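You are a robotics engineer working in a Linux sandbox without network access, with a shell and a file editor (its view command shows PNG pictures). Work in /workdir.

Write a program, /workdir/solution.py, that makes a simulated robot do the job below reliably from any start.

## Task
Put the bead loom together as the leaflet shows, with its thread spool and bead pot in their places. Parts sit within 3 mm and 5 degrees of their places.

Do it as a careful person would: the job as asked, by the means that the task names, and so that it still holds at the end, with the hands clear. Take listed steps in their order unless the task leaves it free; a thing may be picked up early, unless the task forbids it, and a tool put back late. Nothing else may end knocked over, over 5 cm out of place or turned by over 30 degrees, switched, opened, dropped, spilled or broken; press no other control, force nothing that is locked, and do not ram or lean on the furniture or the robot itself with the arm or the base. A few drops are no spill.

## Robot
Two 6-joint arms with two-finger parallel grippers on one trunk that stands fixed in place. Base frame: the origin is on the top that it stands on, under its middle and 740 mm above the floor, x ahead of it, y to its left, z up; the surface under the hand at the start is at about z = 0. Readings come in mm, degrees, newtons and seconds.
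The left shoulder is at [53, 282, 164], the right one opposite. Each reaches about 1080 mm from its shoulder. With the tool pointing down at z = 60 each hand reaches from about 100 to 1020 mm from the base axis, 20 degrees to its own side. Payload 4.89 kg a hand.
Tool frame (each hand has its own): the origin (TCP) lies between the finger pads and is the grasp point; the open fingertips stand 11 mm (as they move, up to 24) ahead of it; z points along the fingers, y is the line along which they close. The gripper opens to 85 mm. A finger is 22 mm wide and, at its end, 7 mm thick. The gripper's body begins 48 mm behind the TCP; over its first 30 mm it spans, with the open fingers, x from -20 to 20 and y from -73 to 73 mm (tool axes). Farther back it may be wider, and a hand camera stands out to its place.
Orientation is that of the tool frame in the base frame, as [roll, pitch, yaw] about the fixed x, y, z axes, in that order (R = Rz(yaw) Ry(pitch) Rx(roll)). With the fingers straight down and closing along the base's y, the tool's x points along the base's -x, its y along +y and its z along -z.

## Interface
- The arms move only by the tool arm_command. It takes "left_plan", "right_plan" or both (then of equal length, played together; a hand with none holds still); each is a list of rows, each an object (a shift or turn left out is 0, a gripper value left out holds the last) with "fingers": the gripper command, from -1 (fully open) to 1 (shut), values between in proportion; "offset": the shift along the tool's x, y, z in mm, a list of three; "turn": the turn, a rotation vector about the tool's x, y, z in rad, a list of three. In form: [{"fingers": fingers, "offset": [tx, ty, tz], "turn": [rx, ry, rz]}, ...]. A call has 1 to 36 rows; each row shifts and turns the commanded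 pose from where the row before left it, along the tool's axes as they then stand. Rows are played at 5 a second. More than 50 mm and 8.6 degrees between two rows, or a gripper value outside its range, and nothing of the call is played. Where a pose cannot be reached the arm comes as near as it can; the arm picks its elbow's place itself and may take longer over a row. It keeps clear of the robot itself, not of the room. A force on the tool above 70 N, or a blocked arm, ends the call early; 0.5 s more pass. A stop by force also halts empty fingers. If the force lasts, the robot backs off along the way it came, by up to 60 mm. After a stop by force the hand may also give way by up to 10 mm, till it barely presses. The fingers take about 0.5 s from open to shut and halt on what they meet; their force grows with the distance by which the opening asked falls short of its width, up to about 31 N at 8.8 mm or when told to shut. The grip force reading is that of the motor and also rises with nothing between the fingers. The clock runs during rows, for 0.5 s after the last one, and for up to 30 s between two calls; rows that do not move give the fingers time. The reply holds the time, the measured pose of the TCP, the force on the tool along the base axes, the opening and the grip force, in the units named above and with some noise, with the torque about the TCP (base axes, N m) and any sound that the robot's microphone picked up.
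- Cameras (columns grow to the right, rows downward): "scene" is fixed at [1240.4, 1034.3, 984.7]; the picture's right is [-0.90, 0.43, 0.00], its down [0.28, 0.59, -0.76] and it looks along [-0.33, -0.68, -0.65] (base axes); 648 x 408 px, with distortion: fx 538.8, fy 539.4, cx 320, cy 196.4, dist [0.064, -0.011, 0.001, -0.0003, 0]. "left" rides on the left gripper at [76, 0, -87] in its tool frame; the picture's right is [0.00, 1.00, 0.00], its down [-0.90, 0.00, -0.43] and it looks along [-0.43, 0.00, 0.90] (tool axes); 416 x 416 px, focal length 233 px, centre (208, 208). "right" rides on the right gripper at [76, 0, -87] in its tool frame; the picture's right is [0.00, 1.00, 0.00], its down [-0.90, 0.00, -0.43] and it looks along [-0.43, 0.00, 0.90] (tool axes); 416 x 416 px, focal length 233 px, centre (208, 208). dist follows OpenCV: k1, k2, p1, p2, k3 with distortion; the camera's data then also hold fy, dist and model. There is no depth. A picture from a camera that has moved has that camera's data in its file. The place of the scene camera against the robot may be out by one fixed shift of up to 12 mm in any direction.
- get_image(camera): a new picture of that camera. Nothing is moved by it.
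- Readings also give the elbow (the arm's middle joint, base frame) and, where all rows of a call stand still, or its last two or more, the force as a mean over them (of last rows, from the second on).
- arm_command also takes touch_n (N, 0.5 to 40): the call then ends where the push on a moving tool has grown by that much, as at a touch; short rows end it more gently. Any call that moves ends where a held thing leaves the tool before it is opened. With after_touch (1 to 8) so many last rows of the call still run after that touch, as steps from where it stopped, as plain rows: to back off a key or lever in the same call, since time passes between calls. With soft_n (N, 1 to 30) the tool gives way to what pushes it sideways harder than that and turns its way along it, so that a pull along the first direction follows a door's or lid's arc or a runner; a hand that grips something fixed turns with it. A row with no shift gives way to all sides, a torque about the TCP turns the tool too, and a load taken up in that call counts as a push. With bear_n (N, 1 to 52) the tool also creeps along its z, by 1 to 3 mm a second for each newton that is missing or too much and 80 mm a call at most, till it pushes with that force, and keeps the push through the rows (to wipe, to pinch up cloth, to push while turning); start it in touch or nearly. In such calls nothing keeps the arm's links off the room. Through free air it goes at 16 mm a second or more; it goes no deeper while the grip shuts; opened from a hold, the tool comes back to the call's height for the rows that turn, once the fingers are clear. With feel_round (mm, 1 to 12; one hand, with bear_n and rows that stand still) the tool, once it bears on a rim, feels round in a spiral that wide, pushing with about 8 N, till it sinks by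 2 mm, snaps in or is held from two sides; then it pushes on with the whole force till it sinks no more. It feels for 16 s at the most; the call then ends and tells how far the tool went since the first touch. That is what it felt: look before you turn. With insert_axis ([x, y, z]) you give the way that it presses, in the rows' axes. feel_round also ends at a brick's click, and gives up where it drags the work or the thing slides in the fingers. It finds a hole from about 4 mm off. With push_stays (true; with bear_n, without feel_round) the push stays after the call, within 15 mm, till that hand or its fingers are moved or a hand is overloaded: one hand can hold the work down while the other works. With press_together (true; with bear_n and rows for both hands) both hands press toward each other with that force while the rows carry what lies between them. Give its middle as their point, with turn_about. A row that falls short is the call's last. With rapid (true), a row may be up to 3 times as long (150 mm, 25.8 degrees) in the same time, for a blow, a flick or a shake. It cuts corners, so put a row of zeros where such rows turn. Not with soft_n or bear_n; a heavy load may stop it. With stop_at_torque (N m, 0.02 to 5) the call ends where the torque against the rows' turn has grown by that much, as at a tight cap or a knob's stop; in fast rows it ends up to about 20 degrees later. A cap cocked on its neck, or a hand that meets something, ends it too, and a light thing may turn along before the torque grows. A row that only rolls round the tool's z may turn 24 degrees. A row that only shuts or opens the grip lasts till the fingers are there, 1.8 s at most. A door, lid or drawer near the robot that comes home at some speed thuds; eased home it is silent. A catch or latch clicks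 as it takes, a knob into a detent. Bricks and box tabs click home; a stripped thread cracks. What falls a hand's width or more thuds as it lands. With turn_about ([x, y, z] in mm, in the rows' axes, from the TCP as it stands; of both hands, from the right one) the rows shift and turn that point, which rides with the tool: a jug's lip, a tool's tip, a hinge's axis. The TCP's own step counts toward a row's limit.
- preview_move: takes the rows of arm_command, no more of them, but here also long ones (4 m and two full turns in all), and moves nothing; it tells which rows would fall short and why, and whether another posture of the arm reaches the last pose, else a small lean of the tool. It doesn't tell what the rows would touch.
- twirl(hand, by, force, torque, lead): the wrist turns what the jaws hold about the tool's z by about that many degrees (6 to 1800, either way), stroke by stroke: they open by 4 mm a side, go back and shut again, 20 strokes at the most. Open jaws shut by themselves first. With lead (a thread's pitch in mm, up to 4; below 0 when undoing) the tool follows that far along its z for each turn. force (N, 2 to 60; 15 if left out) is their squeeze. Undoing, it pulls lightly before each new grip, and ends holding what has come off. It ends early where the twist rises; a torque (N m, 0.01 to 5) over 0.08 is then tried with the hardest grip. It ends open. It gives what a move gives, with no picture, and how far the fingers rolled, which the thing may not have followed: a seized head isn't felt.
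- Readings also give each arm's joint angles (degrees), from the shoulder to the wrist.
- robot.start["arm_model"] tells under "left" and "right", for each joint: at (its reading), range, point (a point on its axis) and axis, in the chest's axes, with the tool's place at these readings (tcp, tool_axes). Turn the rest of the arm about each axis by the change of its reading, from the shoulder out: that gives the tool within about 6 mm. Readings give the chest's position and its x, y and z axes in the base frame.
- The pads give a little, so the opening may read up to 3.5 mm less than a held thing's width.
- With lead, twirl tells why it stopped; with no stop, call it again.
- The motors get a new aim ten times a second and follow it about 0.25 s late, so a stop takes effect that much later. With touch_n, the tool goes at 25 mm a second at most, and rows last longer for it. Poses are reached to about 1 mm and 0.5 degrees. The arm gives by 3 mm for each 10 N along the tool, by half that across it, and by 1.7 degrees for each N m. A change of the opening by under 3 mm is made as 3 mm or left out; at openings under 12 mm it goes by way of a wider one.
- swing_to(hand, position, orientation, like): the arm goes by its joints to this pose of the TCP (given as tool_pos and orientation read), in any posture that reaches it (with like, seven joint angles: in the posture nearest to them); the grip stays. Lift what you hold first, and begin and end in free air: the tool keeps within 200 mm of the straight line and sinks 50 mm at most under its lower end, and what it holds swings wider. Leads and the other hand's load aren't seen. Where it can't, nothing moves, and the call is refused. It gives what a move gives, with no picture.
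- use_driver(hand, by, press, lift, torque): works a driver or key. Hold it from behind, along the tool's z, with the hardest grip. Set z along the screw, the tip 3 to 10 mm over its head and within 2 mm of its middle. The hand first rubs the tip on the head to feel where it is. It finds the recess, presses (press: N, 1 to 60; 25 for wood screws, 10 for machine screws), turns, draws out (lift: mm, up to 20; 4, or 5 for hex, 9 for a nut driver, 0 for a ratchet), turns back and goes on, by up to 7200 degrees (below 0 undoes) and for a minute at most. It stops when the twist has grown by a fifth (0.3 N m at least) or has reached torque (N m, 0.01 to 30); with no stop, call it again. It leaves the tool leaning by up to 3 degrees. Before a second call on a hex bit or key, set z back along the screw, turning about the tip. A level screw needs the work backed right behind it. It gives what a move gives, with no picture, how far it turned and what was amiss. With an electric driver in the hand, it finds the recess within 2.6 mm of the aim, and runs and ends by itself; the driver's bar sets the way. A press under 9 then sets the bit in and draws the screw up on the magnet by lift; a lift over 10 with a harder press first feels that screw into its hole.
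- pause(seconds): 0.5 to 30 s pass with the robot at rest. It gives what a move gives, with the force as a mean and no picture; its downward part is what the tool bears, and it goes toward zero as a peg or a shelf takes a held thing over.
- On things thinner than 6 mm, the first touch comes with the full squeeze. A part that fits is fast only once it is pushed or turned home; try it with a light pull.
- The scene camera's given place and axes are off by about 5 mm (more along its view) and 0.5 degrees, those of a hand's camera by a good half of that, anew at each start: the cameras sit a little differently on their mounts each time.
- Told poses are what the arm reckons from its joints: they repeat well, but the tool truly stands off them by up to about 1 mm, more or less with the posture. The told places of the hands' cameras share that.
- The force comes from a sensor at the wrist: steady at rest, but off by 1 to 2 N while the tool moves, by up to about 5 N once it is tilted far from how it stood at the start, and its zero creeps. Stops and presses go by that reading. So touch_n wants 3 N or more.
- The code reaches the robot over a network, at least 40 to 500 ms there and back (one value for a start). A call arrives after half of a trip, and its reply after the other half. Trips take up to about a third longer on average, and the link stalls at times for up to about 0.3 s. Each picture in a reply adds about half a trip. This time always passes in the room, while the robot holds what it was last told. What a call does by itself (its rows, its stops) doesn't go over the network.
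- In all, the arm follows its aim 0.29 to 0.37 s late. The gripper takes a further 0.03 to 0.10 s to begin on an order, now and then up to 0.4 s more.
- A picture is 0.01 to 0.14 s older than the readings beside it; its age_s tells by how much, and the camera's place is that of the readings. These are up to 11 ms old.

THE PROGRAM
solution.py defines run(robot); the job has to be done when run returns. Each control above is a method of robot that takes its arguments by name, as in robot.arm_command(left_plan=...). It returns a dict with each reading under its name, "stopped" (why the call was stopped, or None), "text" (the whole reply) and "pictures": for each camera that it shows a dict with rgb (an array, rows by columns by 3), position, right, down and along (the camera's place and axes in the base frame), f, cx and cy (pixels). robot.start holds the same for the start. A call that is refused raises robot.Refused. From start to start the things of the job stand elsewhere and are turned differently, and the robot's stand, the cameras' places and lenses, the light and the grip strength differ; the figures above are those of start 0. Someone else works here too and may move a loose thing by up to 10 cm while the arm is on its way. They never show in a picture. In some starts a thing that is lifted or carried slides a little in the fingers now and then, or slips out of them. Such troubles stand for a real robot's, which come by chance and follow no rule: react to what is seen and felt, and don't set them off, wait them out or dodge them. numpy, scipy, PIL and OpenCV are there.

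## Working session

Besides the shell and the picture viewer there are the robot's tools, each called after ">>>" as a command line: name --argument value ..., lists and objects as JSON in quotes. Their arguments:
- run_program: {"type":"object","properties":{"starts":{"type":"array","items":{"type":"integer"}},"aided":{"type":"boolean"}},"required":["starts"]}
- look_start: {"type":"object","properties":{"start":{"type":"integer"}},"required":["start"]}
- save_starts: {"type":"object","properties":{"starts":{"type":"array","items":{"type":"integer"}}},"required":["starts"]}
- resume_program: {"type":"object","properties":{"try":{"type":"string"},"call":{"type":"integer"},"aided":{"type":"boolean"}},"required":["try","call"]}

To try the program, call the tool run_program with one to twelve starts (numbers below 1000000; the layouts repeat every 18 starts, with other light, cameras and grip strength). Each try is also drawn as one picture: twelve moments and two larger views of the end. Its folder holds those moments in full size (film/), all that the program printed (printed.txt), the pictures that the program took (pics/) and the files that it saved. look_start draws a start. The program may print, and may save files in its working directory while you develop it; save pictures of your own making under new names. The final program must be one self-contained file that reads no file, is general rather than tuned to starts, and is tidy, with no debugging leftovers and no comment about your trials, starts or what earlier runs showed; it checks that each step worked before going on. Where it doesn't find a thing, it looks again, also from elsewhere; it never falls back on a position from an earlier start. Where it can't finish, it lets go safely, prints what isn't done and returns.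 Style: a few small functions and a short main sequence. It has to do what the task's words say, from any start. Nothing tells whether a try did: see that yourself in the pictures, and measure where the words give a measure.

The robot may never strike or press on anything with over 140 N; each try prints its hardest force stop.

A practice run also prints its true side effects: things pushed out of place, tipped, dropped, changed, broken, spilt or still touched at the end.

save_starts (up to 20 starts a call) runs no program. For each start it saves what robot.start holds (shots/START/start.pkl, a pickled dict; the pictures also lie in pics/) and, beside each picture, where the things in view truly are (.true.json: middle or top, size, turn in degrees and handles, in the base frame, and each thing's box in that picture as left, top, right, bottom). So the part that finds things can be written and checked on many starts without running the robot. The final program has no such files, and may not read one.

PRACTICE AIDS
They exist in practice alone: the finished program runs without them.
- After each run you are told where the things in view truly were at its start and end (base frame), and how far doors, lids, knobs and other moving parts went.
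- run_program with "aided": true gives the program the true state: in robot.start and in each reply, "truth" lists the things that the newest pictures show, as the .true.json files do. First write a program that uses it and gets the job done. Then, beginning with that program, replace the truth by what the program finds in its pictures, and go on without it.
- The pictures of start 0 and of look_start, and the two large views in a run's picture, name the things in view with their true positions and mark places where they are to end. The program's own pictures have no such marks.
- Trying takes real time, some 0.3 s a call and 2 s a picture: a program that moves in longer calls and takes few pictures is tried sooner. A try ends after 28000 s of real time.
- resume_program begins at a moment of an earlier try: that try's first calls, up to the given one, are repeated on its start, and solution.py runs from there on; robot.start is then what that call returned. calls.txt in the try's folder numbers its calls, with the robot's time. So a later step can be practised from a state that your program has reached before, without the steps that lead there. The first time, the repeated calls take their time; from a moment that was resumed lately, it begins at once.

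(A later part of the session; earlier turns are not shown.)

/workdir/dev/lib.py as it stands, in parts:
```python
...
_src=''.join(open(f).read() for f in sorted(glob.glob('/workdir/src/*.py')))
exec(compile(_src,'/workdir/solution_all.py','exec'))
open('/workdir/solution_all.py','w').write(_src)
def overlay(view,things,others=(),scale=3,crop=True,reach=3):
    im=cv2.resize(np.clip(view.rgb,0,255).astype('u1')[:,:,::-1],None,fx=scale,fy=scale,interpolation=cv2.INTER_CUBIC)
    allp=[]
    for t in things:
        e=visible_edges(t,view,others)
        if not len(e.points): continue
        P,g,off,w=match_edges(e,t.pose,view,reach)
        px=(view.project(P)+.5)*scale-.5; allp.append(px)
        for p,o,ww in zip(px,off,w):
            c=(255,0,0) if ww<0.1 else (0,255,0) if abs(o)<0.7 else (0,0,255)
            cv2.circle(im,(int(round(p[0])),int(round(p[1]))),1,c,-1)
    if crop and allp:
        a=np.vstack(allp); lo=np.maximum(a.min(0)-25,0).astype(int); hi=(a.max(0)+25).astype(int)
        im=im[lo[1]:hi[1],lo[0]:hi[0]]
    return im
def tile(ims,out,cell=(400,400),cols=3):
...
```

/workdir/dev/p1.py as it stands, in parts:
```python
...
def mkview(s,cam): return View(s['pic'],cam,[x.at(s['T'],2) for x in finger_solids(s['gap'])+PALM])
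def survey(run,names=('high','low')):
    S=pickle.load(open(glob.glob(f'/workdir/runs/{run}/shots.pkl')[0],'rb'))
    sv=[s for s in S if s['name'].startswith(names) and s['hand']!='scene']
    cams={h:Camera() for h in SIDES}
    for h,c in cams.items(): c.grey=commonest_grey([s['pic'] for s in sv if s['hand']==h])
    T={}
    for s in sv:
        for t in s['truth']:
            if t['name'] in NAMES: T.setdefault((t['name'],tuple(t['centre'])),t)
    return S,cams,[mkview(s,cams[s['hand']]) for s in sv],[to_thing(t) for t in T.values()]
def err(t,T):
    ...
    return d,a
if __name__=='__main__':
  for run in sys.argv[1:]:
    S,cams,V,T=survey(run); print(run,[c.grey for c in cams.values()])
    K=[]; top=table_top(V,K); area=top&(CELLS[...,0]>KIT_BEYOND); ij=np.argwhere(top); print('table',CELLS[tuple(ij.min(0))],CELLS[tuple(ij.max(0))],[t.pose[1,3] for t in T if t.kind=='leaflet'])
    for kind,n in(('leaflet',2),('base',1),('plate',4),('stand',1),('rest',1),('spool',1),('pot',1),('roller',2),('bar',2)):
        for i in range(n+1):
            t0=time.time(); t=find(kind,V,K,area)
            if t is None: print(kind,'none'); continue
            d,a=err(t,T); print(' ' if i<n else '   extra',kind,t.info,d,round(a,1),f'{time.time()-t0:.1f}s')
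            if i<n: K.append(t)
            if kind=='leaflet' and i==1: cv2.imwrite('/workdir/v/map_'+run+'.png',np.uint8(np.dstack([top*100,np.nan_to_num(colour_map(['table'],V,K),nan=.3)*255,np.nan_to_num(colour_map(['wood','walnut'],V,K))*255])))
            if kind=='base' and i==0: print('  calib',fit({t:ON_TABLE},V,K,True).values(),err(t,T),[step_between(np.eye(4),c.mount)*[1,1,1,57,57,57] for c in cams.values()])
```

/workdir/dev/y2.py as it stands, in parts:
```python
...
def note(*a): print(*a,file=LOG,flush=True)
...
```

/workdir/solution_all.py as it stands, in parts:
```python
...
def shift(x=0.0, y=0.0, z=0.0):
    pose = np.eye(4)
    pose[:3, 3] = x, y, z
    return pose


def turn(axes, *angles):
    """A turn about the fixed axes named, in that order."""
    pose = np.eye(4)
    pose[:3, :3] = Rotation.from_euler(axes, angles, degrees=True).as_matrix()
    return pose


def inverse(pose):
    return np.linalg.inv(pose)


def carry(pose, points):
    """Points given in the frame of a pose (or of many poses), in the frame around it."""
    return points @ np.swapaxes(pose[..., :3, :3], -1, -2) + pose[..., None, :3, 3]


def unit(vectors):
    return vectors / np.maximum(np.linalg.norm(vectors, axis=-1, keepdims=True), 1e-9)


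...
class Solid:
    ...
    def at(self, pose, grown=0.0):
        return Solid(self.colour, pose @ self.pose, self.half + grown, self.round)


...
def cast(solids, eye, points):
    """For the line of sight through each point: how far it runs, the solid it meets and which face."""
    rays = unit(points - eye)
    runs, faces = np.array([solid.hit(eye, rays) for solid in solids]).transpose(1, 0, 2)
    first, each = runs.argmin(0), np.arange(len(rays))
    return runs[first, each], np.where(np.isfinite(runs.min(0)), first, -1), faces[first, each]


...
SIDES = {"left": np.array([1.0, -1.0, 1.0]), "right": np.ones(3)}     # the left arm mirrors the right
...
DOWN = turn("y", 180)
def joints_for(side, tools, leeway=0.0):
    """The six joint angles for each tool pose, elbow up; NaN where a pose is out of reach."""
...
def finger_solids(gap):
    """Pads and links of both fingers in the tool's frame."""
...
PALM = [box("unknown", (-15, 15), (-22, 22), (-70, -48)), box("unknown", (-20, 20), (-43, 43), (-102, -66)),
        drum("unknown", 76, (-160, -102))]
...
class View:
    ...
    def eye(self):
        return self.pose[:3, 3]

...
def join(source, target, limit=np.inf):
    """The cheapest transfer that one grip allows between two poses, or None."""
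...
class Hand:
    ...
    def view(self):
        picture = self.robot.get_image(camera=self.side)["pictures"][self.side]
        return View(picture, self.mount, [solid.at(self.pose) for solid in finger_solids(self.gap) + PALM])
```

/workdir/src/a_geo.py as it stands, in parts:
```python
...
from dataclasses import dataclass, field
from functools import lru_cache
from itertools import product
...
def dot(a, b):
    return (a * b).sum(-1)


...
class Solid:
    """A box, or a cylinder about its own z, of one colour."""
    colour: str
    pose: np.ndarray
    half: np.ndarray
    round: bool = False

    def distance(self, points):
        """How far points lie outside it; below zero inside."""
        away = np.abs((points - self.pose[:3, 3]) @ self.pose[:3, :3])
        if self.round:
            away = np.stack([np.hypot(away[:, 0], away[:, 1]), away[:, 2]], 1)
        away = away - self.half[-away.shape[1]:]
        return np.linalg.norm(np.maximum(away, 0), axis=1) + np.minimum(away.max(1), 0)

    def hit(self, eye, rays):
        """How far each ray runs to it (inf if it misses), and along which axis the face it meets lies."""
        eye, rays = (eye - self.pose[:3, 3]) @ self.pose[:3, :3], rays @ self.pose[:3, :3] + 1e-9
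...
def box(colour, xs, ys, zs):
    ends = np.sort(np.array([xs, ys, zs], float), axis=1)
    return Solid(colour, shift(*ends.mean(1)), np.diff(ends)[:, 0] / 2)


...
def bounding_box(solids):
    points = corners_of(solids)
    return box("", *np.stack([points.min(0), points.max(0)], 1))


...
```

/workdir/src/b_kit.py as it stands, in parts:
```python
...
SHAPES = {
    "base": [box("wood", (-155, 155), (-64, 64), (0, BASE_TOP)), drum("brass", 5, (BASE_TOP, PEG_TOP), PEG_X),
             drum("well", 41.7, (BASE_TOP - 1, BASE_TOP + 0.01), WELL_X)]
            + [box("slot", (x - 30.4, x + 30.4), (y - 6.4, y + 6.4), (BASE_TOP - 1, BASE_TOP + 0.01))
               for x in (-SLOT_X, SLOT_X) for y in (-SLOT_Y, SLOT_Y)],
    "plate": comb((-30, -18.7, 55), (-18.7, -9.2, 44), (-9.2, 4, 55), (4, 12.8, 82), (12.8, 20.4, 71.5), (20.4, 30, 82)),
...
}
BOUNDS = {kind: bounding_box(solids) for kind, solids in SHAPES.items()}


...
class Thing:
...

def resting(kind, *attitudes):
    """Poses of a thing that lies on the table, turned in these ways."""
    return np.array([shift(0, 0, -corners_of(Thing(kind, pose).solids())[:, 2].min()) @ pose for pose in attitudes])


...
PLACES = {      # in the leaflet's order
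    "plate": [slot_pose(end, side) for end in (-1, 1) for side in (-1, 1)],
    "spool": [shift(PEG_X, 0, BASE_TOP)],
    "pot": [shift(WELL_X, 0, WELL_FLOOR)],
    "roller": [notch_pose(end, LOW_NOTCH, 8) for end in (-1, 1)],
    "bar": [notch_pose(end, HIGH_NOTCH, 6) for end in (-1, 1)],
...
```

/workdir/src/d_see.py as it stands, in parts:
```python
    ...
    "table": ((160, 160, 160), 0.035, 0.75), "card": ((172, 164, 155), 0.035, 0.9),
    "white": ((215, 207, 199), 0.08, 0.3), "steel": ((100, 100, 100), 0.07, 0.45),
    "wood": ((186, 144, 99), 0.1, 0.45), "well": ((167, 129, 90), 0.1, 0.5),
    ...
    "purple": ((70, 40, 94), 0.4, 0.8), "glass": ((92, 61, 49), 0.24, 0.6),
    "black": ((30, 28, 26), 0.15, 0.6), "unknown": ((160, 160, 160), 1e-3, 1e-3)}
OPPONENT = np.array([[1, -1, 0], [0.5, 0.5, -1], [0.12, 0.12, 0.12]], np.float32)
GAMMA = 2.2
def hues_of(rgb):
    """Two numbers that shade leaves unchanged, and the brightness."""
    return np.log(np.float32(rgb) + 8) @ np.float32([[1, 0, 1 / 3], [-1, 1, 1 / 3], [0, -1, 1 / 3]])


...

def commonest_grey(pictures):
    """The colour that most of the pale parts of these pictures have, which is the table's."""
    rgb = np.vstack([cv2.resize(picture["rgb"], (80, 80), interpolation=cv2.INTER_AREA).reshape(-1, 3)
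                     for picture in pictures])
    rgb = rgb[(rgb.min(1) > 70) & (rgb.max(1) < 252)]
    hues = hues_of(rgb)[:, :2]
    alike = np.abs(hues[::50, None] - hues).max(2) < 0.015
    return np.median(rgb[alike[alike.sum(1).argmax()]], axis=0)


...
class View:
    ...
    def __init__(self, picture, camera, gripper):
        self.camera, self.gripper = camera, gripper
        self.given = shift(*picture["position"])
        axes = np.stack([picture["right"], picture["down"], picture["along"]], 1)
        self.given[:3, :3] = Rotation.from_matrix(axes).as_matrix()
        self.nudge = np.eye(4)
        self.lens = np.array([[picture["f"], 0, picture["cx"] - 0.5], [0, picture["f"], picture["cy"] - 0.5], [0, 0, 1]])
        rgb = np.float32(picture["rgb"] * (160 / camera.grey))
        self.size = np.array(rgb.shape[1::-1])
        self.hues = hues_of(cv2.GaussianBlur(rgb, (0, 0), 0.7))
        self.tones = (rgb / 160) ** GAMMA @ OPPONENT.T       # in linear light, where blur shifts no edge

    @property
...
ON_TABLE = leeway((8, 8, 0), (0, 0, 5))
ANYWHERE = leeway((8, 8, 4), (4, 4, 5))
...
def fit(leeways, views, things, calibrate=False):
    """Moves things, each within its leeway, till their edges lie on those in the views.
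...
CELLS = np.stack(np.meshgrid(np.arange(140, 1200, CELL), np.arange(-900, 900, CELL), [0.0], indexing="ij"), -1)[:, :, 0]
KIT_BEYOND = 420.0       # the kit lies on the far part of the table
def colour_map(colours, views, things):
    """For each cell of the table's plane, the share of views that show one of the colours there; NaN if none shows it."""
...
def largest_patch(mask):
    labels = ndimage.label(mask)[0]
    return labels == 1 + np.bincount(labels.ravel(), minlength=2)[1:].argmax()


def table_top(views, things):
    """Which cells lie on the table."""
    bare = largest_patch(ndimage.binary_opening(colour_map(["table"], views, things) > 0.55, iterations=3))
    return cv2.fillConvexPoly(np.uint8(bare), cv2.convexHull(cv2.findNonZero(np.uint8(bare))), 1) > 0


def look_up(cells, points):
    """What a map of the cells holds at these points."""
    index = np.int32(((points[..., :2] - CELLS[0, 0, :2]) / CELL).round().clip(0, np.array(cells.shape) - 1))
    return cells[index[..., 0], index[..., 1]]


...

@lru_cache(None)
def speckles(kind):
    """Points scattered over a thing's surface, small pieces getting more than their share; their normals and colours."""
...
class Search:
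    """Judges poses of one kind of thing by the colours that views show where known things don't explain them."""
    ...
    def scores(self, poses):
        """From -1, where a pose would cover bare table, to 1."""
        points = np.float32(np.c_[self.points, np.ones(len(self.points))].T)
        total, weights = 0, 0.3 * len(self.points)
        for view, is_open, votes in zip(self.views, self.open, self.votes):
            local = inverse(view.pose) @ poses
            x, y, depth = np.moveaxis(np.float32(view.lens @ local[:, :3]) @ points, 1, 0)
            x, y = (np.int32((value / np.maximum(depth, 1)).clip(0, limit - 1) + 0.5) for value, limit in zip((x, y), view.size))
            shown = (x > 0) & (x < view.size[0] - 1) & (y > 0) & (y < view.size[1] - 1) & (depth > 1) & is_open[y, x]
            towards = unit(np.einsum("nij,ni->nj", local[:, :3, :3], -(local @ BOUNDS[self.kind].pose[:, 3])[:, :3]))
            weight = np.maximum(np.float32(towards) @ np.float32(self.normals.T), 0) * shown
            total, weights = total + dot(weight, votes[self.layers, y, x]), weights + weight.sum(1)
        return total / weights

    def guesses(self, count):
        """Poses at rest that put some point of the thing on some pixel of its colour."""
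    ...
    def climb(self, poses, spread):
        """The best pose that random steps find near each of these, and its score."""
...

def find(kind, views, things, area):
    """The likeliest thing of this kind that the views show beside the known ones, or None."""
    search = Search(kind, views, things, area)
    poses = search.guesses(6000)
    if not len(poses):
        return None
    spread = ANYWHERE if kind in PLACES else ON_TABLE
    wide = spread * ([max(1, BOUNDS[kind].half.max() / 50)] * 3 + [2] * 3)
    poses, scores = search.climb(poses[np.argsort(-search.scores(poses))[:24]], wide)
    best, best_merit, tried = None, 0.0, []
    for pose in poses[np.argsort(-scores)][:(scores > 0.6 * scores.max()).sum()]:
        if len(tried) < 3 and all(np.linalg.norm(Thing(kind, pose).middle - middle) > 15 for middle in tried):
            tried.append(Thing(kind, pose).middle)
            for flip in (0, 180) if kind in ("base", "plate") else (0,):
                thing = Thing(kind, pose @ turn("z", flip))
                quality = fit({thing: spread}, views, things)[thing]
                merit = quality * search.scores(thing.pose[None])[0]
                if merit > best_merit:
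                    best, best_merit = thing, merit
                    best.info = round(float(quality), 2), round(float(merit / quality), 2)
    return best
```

View /workdir/v/a.png

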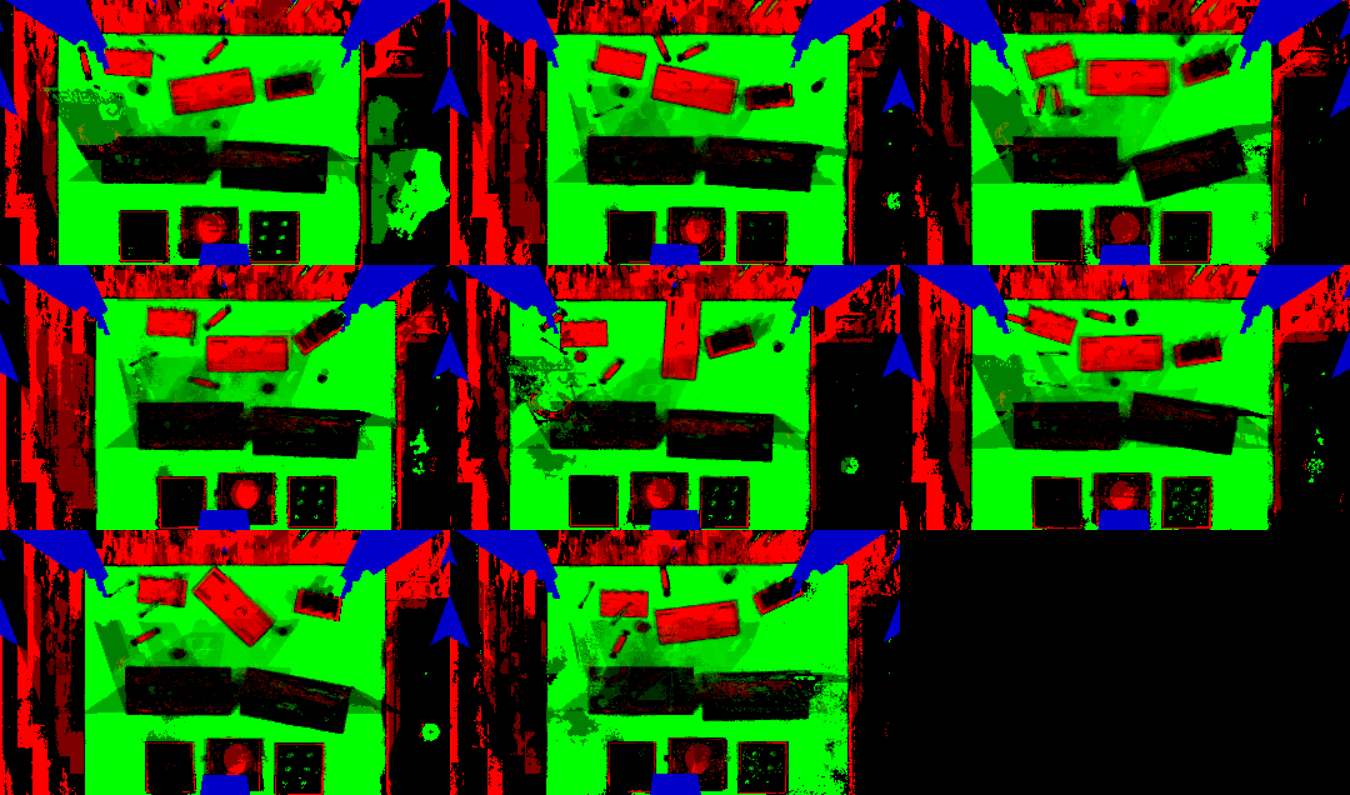

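```bash
cd /workdir && cat > dev/cover.py <<'E'
import sys; sys.path.insert(0,'/workdir/dev')
from lib import *
np.set_printoptions(precision=0,suppress=True,linewidth=200)
CAM=np.eye(4); CAM[:3,:]=np.array([[0,1,0],[-.9,0,-.43],[-.43,0,.9],[76,0,-87]]).T
def spot(side,x,y,z,yaw,lean):
    m=SIDES[side][1]
    return shift(x,m*y,z)@turn('z',m*yaw)@turn('y',lean)@DOWN
G=np.stack(np.meshgrid(np.arange(660,1071,45.),np.arange(-630,1,45.),[10.],indexing='ij'),-1).reshape(-1,3)
def seen(T):
    C=T@CAM; l=carry(inverse(C),G)
    ok=(np.abs(l[:,:2]/l[:,2:]).max(1)<0.83)&(l[:,2]>0)
    ok&=~np.isfinite(cast([s.at(T,5) for s in finger_solids(0)+PALM],C[:3,3],G)[0])
    return ok*(np.clip(400/l[:,2],0,1.1)**2),unit(G-C[:3,3])
def info(P):
    H=np.zeros((len(G),3,3))
    for p in P:
        for s in SIDES:
            w,d=CACHE.setdefault((s,p),None) or CACHE.__setitem__((s,p),seen(spot(s,*p))) or CACHE[(s,p)]
            H+=w[:,None,None]*(np.eye(3)-d[:,:,None]*d[:,None])
    return np.linalg.eigvalsh(H)[:,0]
CACHE={}
C=[p for p in product((720,770,820,870),(-560,-480,-400,-300,-200,-100,-30),(310,),(-100,-70,-35,0,35,70,100),(-20,-10,0,10)) if np.isfinite(joints_for('right',spot('right',*p),-8)).all()]
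print(len(C))
best=None
rng=np.random.default_rng(0)
for n in(4,5):
  best=None
  for r in range(3):
    P=[C[i] for i in rng.integers(len(C),size=n)]
    f=lambda P:-np.mean(1/(info(P)+.02))
    for sweep in range(3):
        for k in range(n):
            P[k]=max(C,key=lambda c:f(P[:k]+[c]+P[k+1:]))
    if best is None or f(P)>f(best): best=list(P)
  print(best,f(best)); print((info(best)*10).reshape(10,-1)[::-1])
E
time python3 dev/cover.py
```

```text
597
[(870, -30, 310, 35, -20), (820, -560, 310, 100, -10), (870, -200, 310, 70, -20), (720, -400, 310, 0, -20)] -1.7892236481879067
[[ 3.  3.  4.  4.  4.  4.  4.  5.  5.  7.  6.  6.  6.  8.  8.]
 [ 3.  4.  4.  5.  4.  4.  5.  6.  6.  8.  7.  4.  4. 10. 10.]
 [ 4.  4.  5.  5.  6.  6.  6.  6.  7.  9.  5.  5.  5.  9. 12.]
 [ 4.  5.  6.  6.  6.  7.  7.  7.  8.  6.  6.  7.  6. 10.  7.]
 [ 2.  3.  6.  7.  7.  7.  7.  8.  9.  6. 10. 11. 11. 11.  7.]
 [ 3.  3.  3.  3.  8.  8.  8.  5.  7. 10. 11. 12. 13.  8.  8.]
 [ 3.  4.  4.  4.  3.  3.  5.  8.  8. 12. 13. 14. 14.  7.  8.]
 [ 4.  4.  4.  4.  3.  3.  3.  4.  4. 13. 14. 14.  8.  8.  7.]
 [ 4.  4.  4.  4.  6.  6.  6.  4.  4.  5.  7.  8.  6.  7.  7.]
 [ 4.  4.  4.  6.  6.  6.  6.  6.  4.  5.  7.  5.  6.  7.  7.]]
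[(820, -560, 310, 100, -20), (820, -300, 310, -100, -20), (720, -560, 310, 35, -20), (720, -30, 310, 35, -20), (820, -200, 310, 100, -20)] -1.2933224994276922
[[ 2.  2.  4.  5.  6.  5.  7.  6.  4.  6.  7.  7.  9.  9. 11.]
 [ 2.  4.  5.  5.  6.  5.  5.  6.  6.  8.  8.  8.  9.  9.  7.]
 [ 2.  4.  7.  8.  8.  7.  8.  6.  8.  8.  9.  8. 10.  7.  7.]
 [ 4.  7.  8.  9. 11. 12.  8. 11. 10. 15. 15. 15. 12. 12. 13.]
 [ 4.  8.  9. 10. 10. 11. 12. 12. 11. 16. 16. 16. 13. 13. 13.]
 [ 5.  8.  9. 10. 11. 11. 11. 11. 10. 11. 11. 11. 14. 14. 14.]
 [ 5.  5. 10. 11. 12. 12. 12. 12.  8. 10. 10. 12. 12. 15. 15.]
 [ 2.  6. 10. 11. 12. 13. 13. 13.  9.  9. 11. 10.  9. 16. 16.]
 [ 2.  5.  6. 12. 13. 13. 14. 13. 13. 10. 10. 10. 14. 13.  9.]
 [ 2.  5.  6.  6.  7.  7. 14. 14. 14. 14. 11. 14.  7.  8.  8.]]
real	0m10.989s
user	0m11.110s
sys	0m0.040s
```

```bash
cd /workdir && python3 - <<'E'
s=open('src/d_see.py').read()
s=s.replace('''"steel": ((100, 100, 100), 0.07, 0.45),''','''"steel": ((110, 110, 110), 0.06, 0.9),''')
s=s.replace('''    "black": ((30, 28, 26), 0.15, 0.6), "unknown"''','''    "floor": ((140, 113, 91), 0.11, 0.9), "unknown"''')
s=s.replace('''def commonest_grey(pictures):
    """The colour that most of the pale parts of these pictures have, which is the table's."""
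    rgb = np.vstack([cv2.resize(picture["rgb"], (80, 80), interpolation=cv2.INTER_AREA).reshape(-1, 3)
                     for picture in pictures])
''','''def commonest_grey(views):
    """The colour that most of the pale parts of these views have, which is the table's."""
    rgb = np.vstack([cv2.resize(view.rgb, (80, 80), interpolation=cv2.INTER_AREA).reshape(-1, 3) for view in views])
''')
s=s.replace('''        rgb = np.float32(picture["rgb"] * (160 / camera.grey))
        self.size = np.array(rgb.shape[1::-1])
        self.hues = hues_of(cv2.GaussianBlur(rgb, (0, 0), 0.7))
        self.tones = (rgb / 160) ** GAMMA @ OPPONENT.T       # in linear light, where blur shifts no edge
''','''        self.rgb = picture["rgb"]
        self.size = np.array(self.rgb.shape[1::-1])

    @cached_property
    def hues(self):
        return hues_of(cv2.GaussianBlur(self.rgb * (160 / self.camera.grey), (0, 0), 0.7))

    @cached_property
    def tones(self):
        """The picture in linear light, where blur shifts no edge."""
        return np.float32(self.rgb / self.camera.grey) ** GAMMA @ OPPONENT.T
''')
a=s.index('def table_top'); b=s.index('def look_up')
s=s[:a]+'''def bare_table(views, things):
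    """Which cells lie on the table, and which of them hold nothing but these things."""
    shares = colour_map(["table", "card"], views, things)
    pale = largest_patch(ndimage.binary_opening(shares > 0.4, iterations=3))
    top = cv2.fillConvexPoly(np.uint8(pale), cv2.convexHull(cv2.findNonZero(np.uint8(pale))), 1) > 0
    bare = largest_patch(ndimage.binary_opening(top & ~(shares < 0.5), iterations=3))
    return top, ndimage.binary_closing(bare, iterations=4)


'''+s[b:]
s=s.replace('''        points = np.float32(np.c_[self.points, np.ones(len(self.points))].T)
        total, weights = 0, 0.3 * len(self.points)
''','''        points = np.vstack([self.points, self.points + HALO * self.normals])
        points = np.float32(np.c_[points, np.ones(len(points))].T)
        total, weights = 0, 0.1 * len(self.points)
''')
s=s.replace('''            x, y, depth = np.moveaxis(np.float32(view.lens @ local[:, :3]) @ points, 1, 0)
''','''            x, y, depth = (np.float32(view.lens @ local[:, :3]) @ points).reshape(len(poses), 3, 2, -1).transpose(1, 2, 0, 3)
''')
s=s.replace('''            weight = np.maximum(np.float32(towards) @ np.float32(self.normals.T), 0) * shown
            total, weights = total + dot(weight, votes[self.layers, y, x]), weights + weight.sum(1)
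''','''            weight = np.maximum(np.float32(towards) @ np.float32(self.normals.T), 0) * shown.all(0)
            on, beside = votes[self.layers, y, x]
            total, weights = total + dot(weight, on - 0.5 * np.maximum(beside, 0)), weights + weight.sum(1)
''')
s=s.replace('''        """From -1, where a pose would cover bare table, to 1."""''','''        """High where a thing's own colours lie on it and not beside it, below zero where it would cover bare table."""''')
s=s.replace('''@lru_cache(None)
def speckles''','''HALO = 5.0
FOUND = 0.5      # the share of its edges that a thing has to show


@lru_cache(None)
def speckles''')
a=s.index('def find(')
s=s[:a]+'''def best_fit(kind, poses, spread, views, things, parts=()):
    """Fits a thing from each of these poses; gives the one that fits best and the share of its edges found."""
    trials = [Thing(kind, pose, list(parts)) for pose in poses]
    shares = [fit({trial: spread}, views, things)[trial] for trial in trials]
    note("  trials", kind, np.round(shares, 2))
    return trials[np.argmax(shares)], max(shares)


def find(kind, views, things, area):
    """A thing of this kind that the views show in the area beside the known ones, or None."""
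    search = Search(kind, views, things, area)
    poses = search.guesses(6000)
    if not len(poses):
        return None
    spread = ANYWHERE if kind in PLACES else ON_TABLE
    wide = spread * ([max(1, BOUNDS[kind].half.max() / 50)] * 3 + [2] * 3)
    poses, scores = search.climb(poses[np.argsort(-search.scores(poses))[:24]], wide)
    starts = []
    for pose in poses[np.argsort(-scores)][:(scores > 0.5 * scores.max()).sum()]:
        if len(starts) < 4 and all(max(mismatch(kind, pose, start)) > 12 for start in starts):
            starts.append(pose)
    if kind in ("base", "plate"):
        starts += [pose @ turn("z", 180) for pose in starts]
    thing, share = best_fit(kind, starts, spread, views, things) if starts else (None, 0)
    return thing if share > FOUND else None


def locate(thing, spread, views, things):
    """Corrects the pose of a thing that lies about where it is expected; tells whether it is there."""
    others = [other for other in things if other is not thing]
    poses, scores = Search(thing.kind, views, others).climb(np.tile(thing.pose, (4, 1, 1)), spread)
    found, share = best_fit(thing.kind, [thing.pose, poses[scores.argmax()]], spread, views, others, thing.parts)
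    if share > FOUND:
        thing.pose = found.pose
    return share > FOUND
'''
open('src/d_see.py','w').write(s)

s=open('src/a_geo.py').read()
s=s.replace("from functools import lru_cache","from functools import cached_property, lru_cache")
open('src/a_geo.py','w').write(s)

s=open('src/b_kit.py').read()
s=s.replace('''BOUNDS = {kind: bounding_box(solids) for kind, solids in SHAPES.items()}
''','''BOUNDS = {kind: bounding_box(solids) for kind, solids in SHAPES.items()} | {"base": box("", (-155, 155), (-64, 64), (0, 92))}
STOCK = {"leaflet": 2, "base": 1, "rest": 1, "stand": 1, "plate": 4, "spool": 1, "pot": 1, "roller": 2, "bar": 2}
''')
s=s.replace('''    pose: np.ndarray

    def solids(self):
        return [solid.at(self.pose) for solid in SHAPES[self.kind]]
''','''    pose: np.ndarray
    parts: list = field(default_factory=list)      # the things that sit in it, with their poses in its frame

    def solids(self):
        solids = SHAPES[self.kind] + [solid for part in self.parts for solid in part.solids()]
        return [solid.at(self.pose) for solid in solids]
''')
s=s.replace('''def resting(''','''def mismatch(kind, pose, other):
    """How many mm and degrees lie between two poses of a thing, leaving aside turns that don't show."""
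    away = np.linalg.norm(Thing(kind, pose).middle - Thing(kind, other).middle)
    cosines = np.diag(pose[:3, :3].T @ other[:3, :3])
    cosine = {"pot": cosines[2], "plate": (cosines.sum() - 1) / 2, "base": cosines[0], "leaflet": cosines[0],
              "rest": abs(cosines[0]), "stand": abs(cosines[0])}.get(kind, abs(cosines[2]))
    return away, np.degrees(np.arccos(np.clip(cosine, -1, 1)))


def resting(''')
open('src/b_kit.py','w').write(s)

s=open('dev/lib.py').read()
s=s.replace("exec(compile","def note(*a): print(*a)\nexec(compile")
s=s.replace("im=cv2.resize(np.clip(view.rgb,0,255)","im=cv2.resize(np.clip(view.rgb*(160/view.camera.grey),0,255)").replace("if not len(e.points): continue","if e is None: continue")
open('dev/lib.py','w').write(s)
s=open('dev/p1.py').read()
a=s.index("if __name__")
s=s[:a].replace("    for h,c in cams.items(): c.grey=commonest_grey([s['pic'] for s in sv if s['hand']==h])\n","    V=[mkview(s,cams[s['hand']]) for s in sv]\n    for h,c in cams.items(): c.grey=commonest_grey([v for v in V if v.camera is c])\n").replace("[mkview(s,cams[s['hand']]) for s in sv],[to","V,[to")+'''if __name__=='__main__':
  import lib; LAST=[]
  lib.note=lambda *a: LAST.append(a[2:])
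  for run in sys.argv[1:]:
    S,cams,V,T=survey(run); out=[]
    K=[]; top,bare=bare_table(V,K); area=top&(CELLS[...,0]>KIT_BEYOND)
    for kind,n in STOCK.items():
        if kind=='plate':
            K+=[t for t in T if t.kind=='plate']; continue
        for i in range(n+1):
            LAST.clear(); t=find(kind,V,K,area); q=np.sort(LAST[0][0])[::-1] if LAST else [0]
            if i==n: out.append(f'[{q[0]:.2f}]'); continue
            if t is None: out.append(f'{kind}:NONE {q[0]}'); continue
            d,a=err(t,T); out.append(f'{kind[:3]} {q[0]:.2f} {np.linalg.norm(d):.0f}/{a:.0f}')
            K.append(t)
            if kind=='base': fit({t:ON_TABLE},V,K,True)
    print(run[-2:],' '.join(out),flush=True)
'''
open('dev/p1.py','w').write(s)
E
export OMP_NUM_THREADS=1; time (python3 dev/p1.py 012_start{41,42,58,61} & python3 dev/p1.py 012_start{62,63,64,65} > /tmp/o2; wait; cat /tmp/o2)
```

```text
41 lea 0.57 1/0 leaflet:NONE 0.49 [0.48] bas 0.84 1/0 [0.19] res 0.72 2/0 [0.06] stand:NONE 0.38 [0.37] spool:NONE 0.37 [0.18] pot 0.90 3/6 [0.44] rol 0.83 3/1 rol 0.76 3/0 [0.16] bar 0.52 233/45 bar:NONE 0.3 [0.36]
42 leaflet:NONE 0.31 lea 0.51 2/0 [0.60] bas 0.81 1/0 [0.84] res 0.67 0/0 [0.12] stand:NONE 0.26 [0.22] spo 0.88 2/3 [0.11] pot 0.78 1/4 [0.27] rol 0.74 2/1 rol 0.73 1/2 [0.42] bar:NONE 0.43 bar:NONE 0.28 [0.38]
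58 leaflet:NONE 0.47 leaflet:NONE 0.18 [0.51] bas 0.78 3/0 [0.11] res 0.70 2/0 [0.11] stand:NONE 0.38 [0.28] spo 0.94 1/1 [0.25] pot:NONE 0.2 [0.19] rol 0.69 2/0 rol 0.67 1/1 [0.14] bar 0.75 3/1 bar:NONE 0.39 [0.10]
61 lea 0.73 2/0 lea 0.79 3/0 [0.53] bas 0.81 0/0 [0.90] res 0.65 1/0 [0.10] stand:NONE 0.42 [0.44] spo 0.89 2/3 [0.15] pot 0.82 1/1 [0.40] rol 0.82 4/1 rol 0.72 2/1 [0.29] bar:NONE 0.36 bar:NONE 0.36 [0.25]
62 leaflet:NONE 0.23 leaflet:NONE 0.23 [0.24] bas 0.87 1/0 [0.15] res 0.75 1/0 [0.43] sta 0.69 1/0 [0.17] spo 0.91 4/2 [0.14] pot 0.86 5/10 [0.34] rol 0.71 1/1 rol 0.71 12/3 [0.42] bar:NONE 0.17 bar:NONE 0.32 [0.35]
63 lea 0.71 3/0 lea 0.76 2/0 [0.45] bas 0.89 2/0 [0.91] res 0.71 1/0 [0.14] stand:NONE 0.31 [0.32] spo 0.90 1/3 [0.24] pot 0.87 9/2 [0.38] rol 0.73 2/2 rol 0.73 2/3 [0.10] bar 0.71 2/2 bar:NONE 0.14 [0.21]
64 leaflet:NONE 0.26 leaflet:NONE 0.23 [0.21] bas 0.84 2/0 [0.21] res 0.62 1/0 [0.55] sta 0.78 1/0 [0.34] spo 0.75 2/2 [0.12] pot:NONE 0.3 [0.33] rol 0.85 0/0 roller:NONE 0.5 [0.61] bar:NONE 0.25 bar:NONE 0.29 [0.35]
65 leaflet:NONE 0.22 leaflet:NONE 0.26 [0.28] bas 0.84 1/0 [0.87] res 0.80 2/0 [0.15] sta 0.85 2/0 [0.40] spo 0.93 2/2 [0.14] pot:NONE 0.33 [0.31] rol 0.70 5/8 rol 0.67 1/0 [0.42] bar:NONE 0.41 bar:NONE 0.47 [0.41]
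real	2m51.392s
user	5m23.695s
sys	0m6.630s
```

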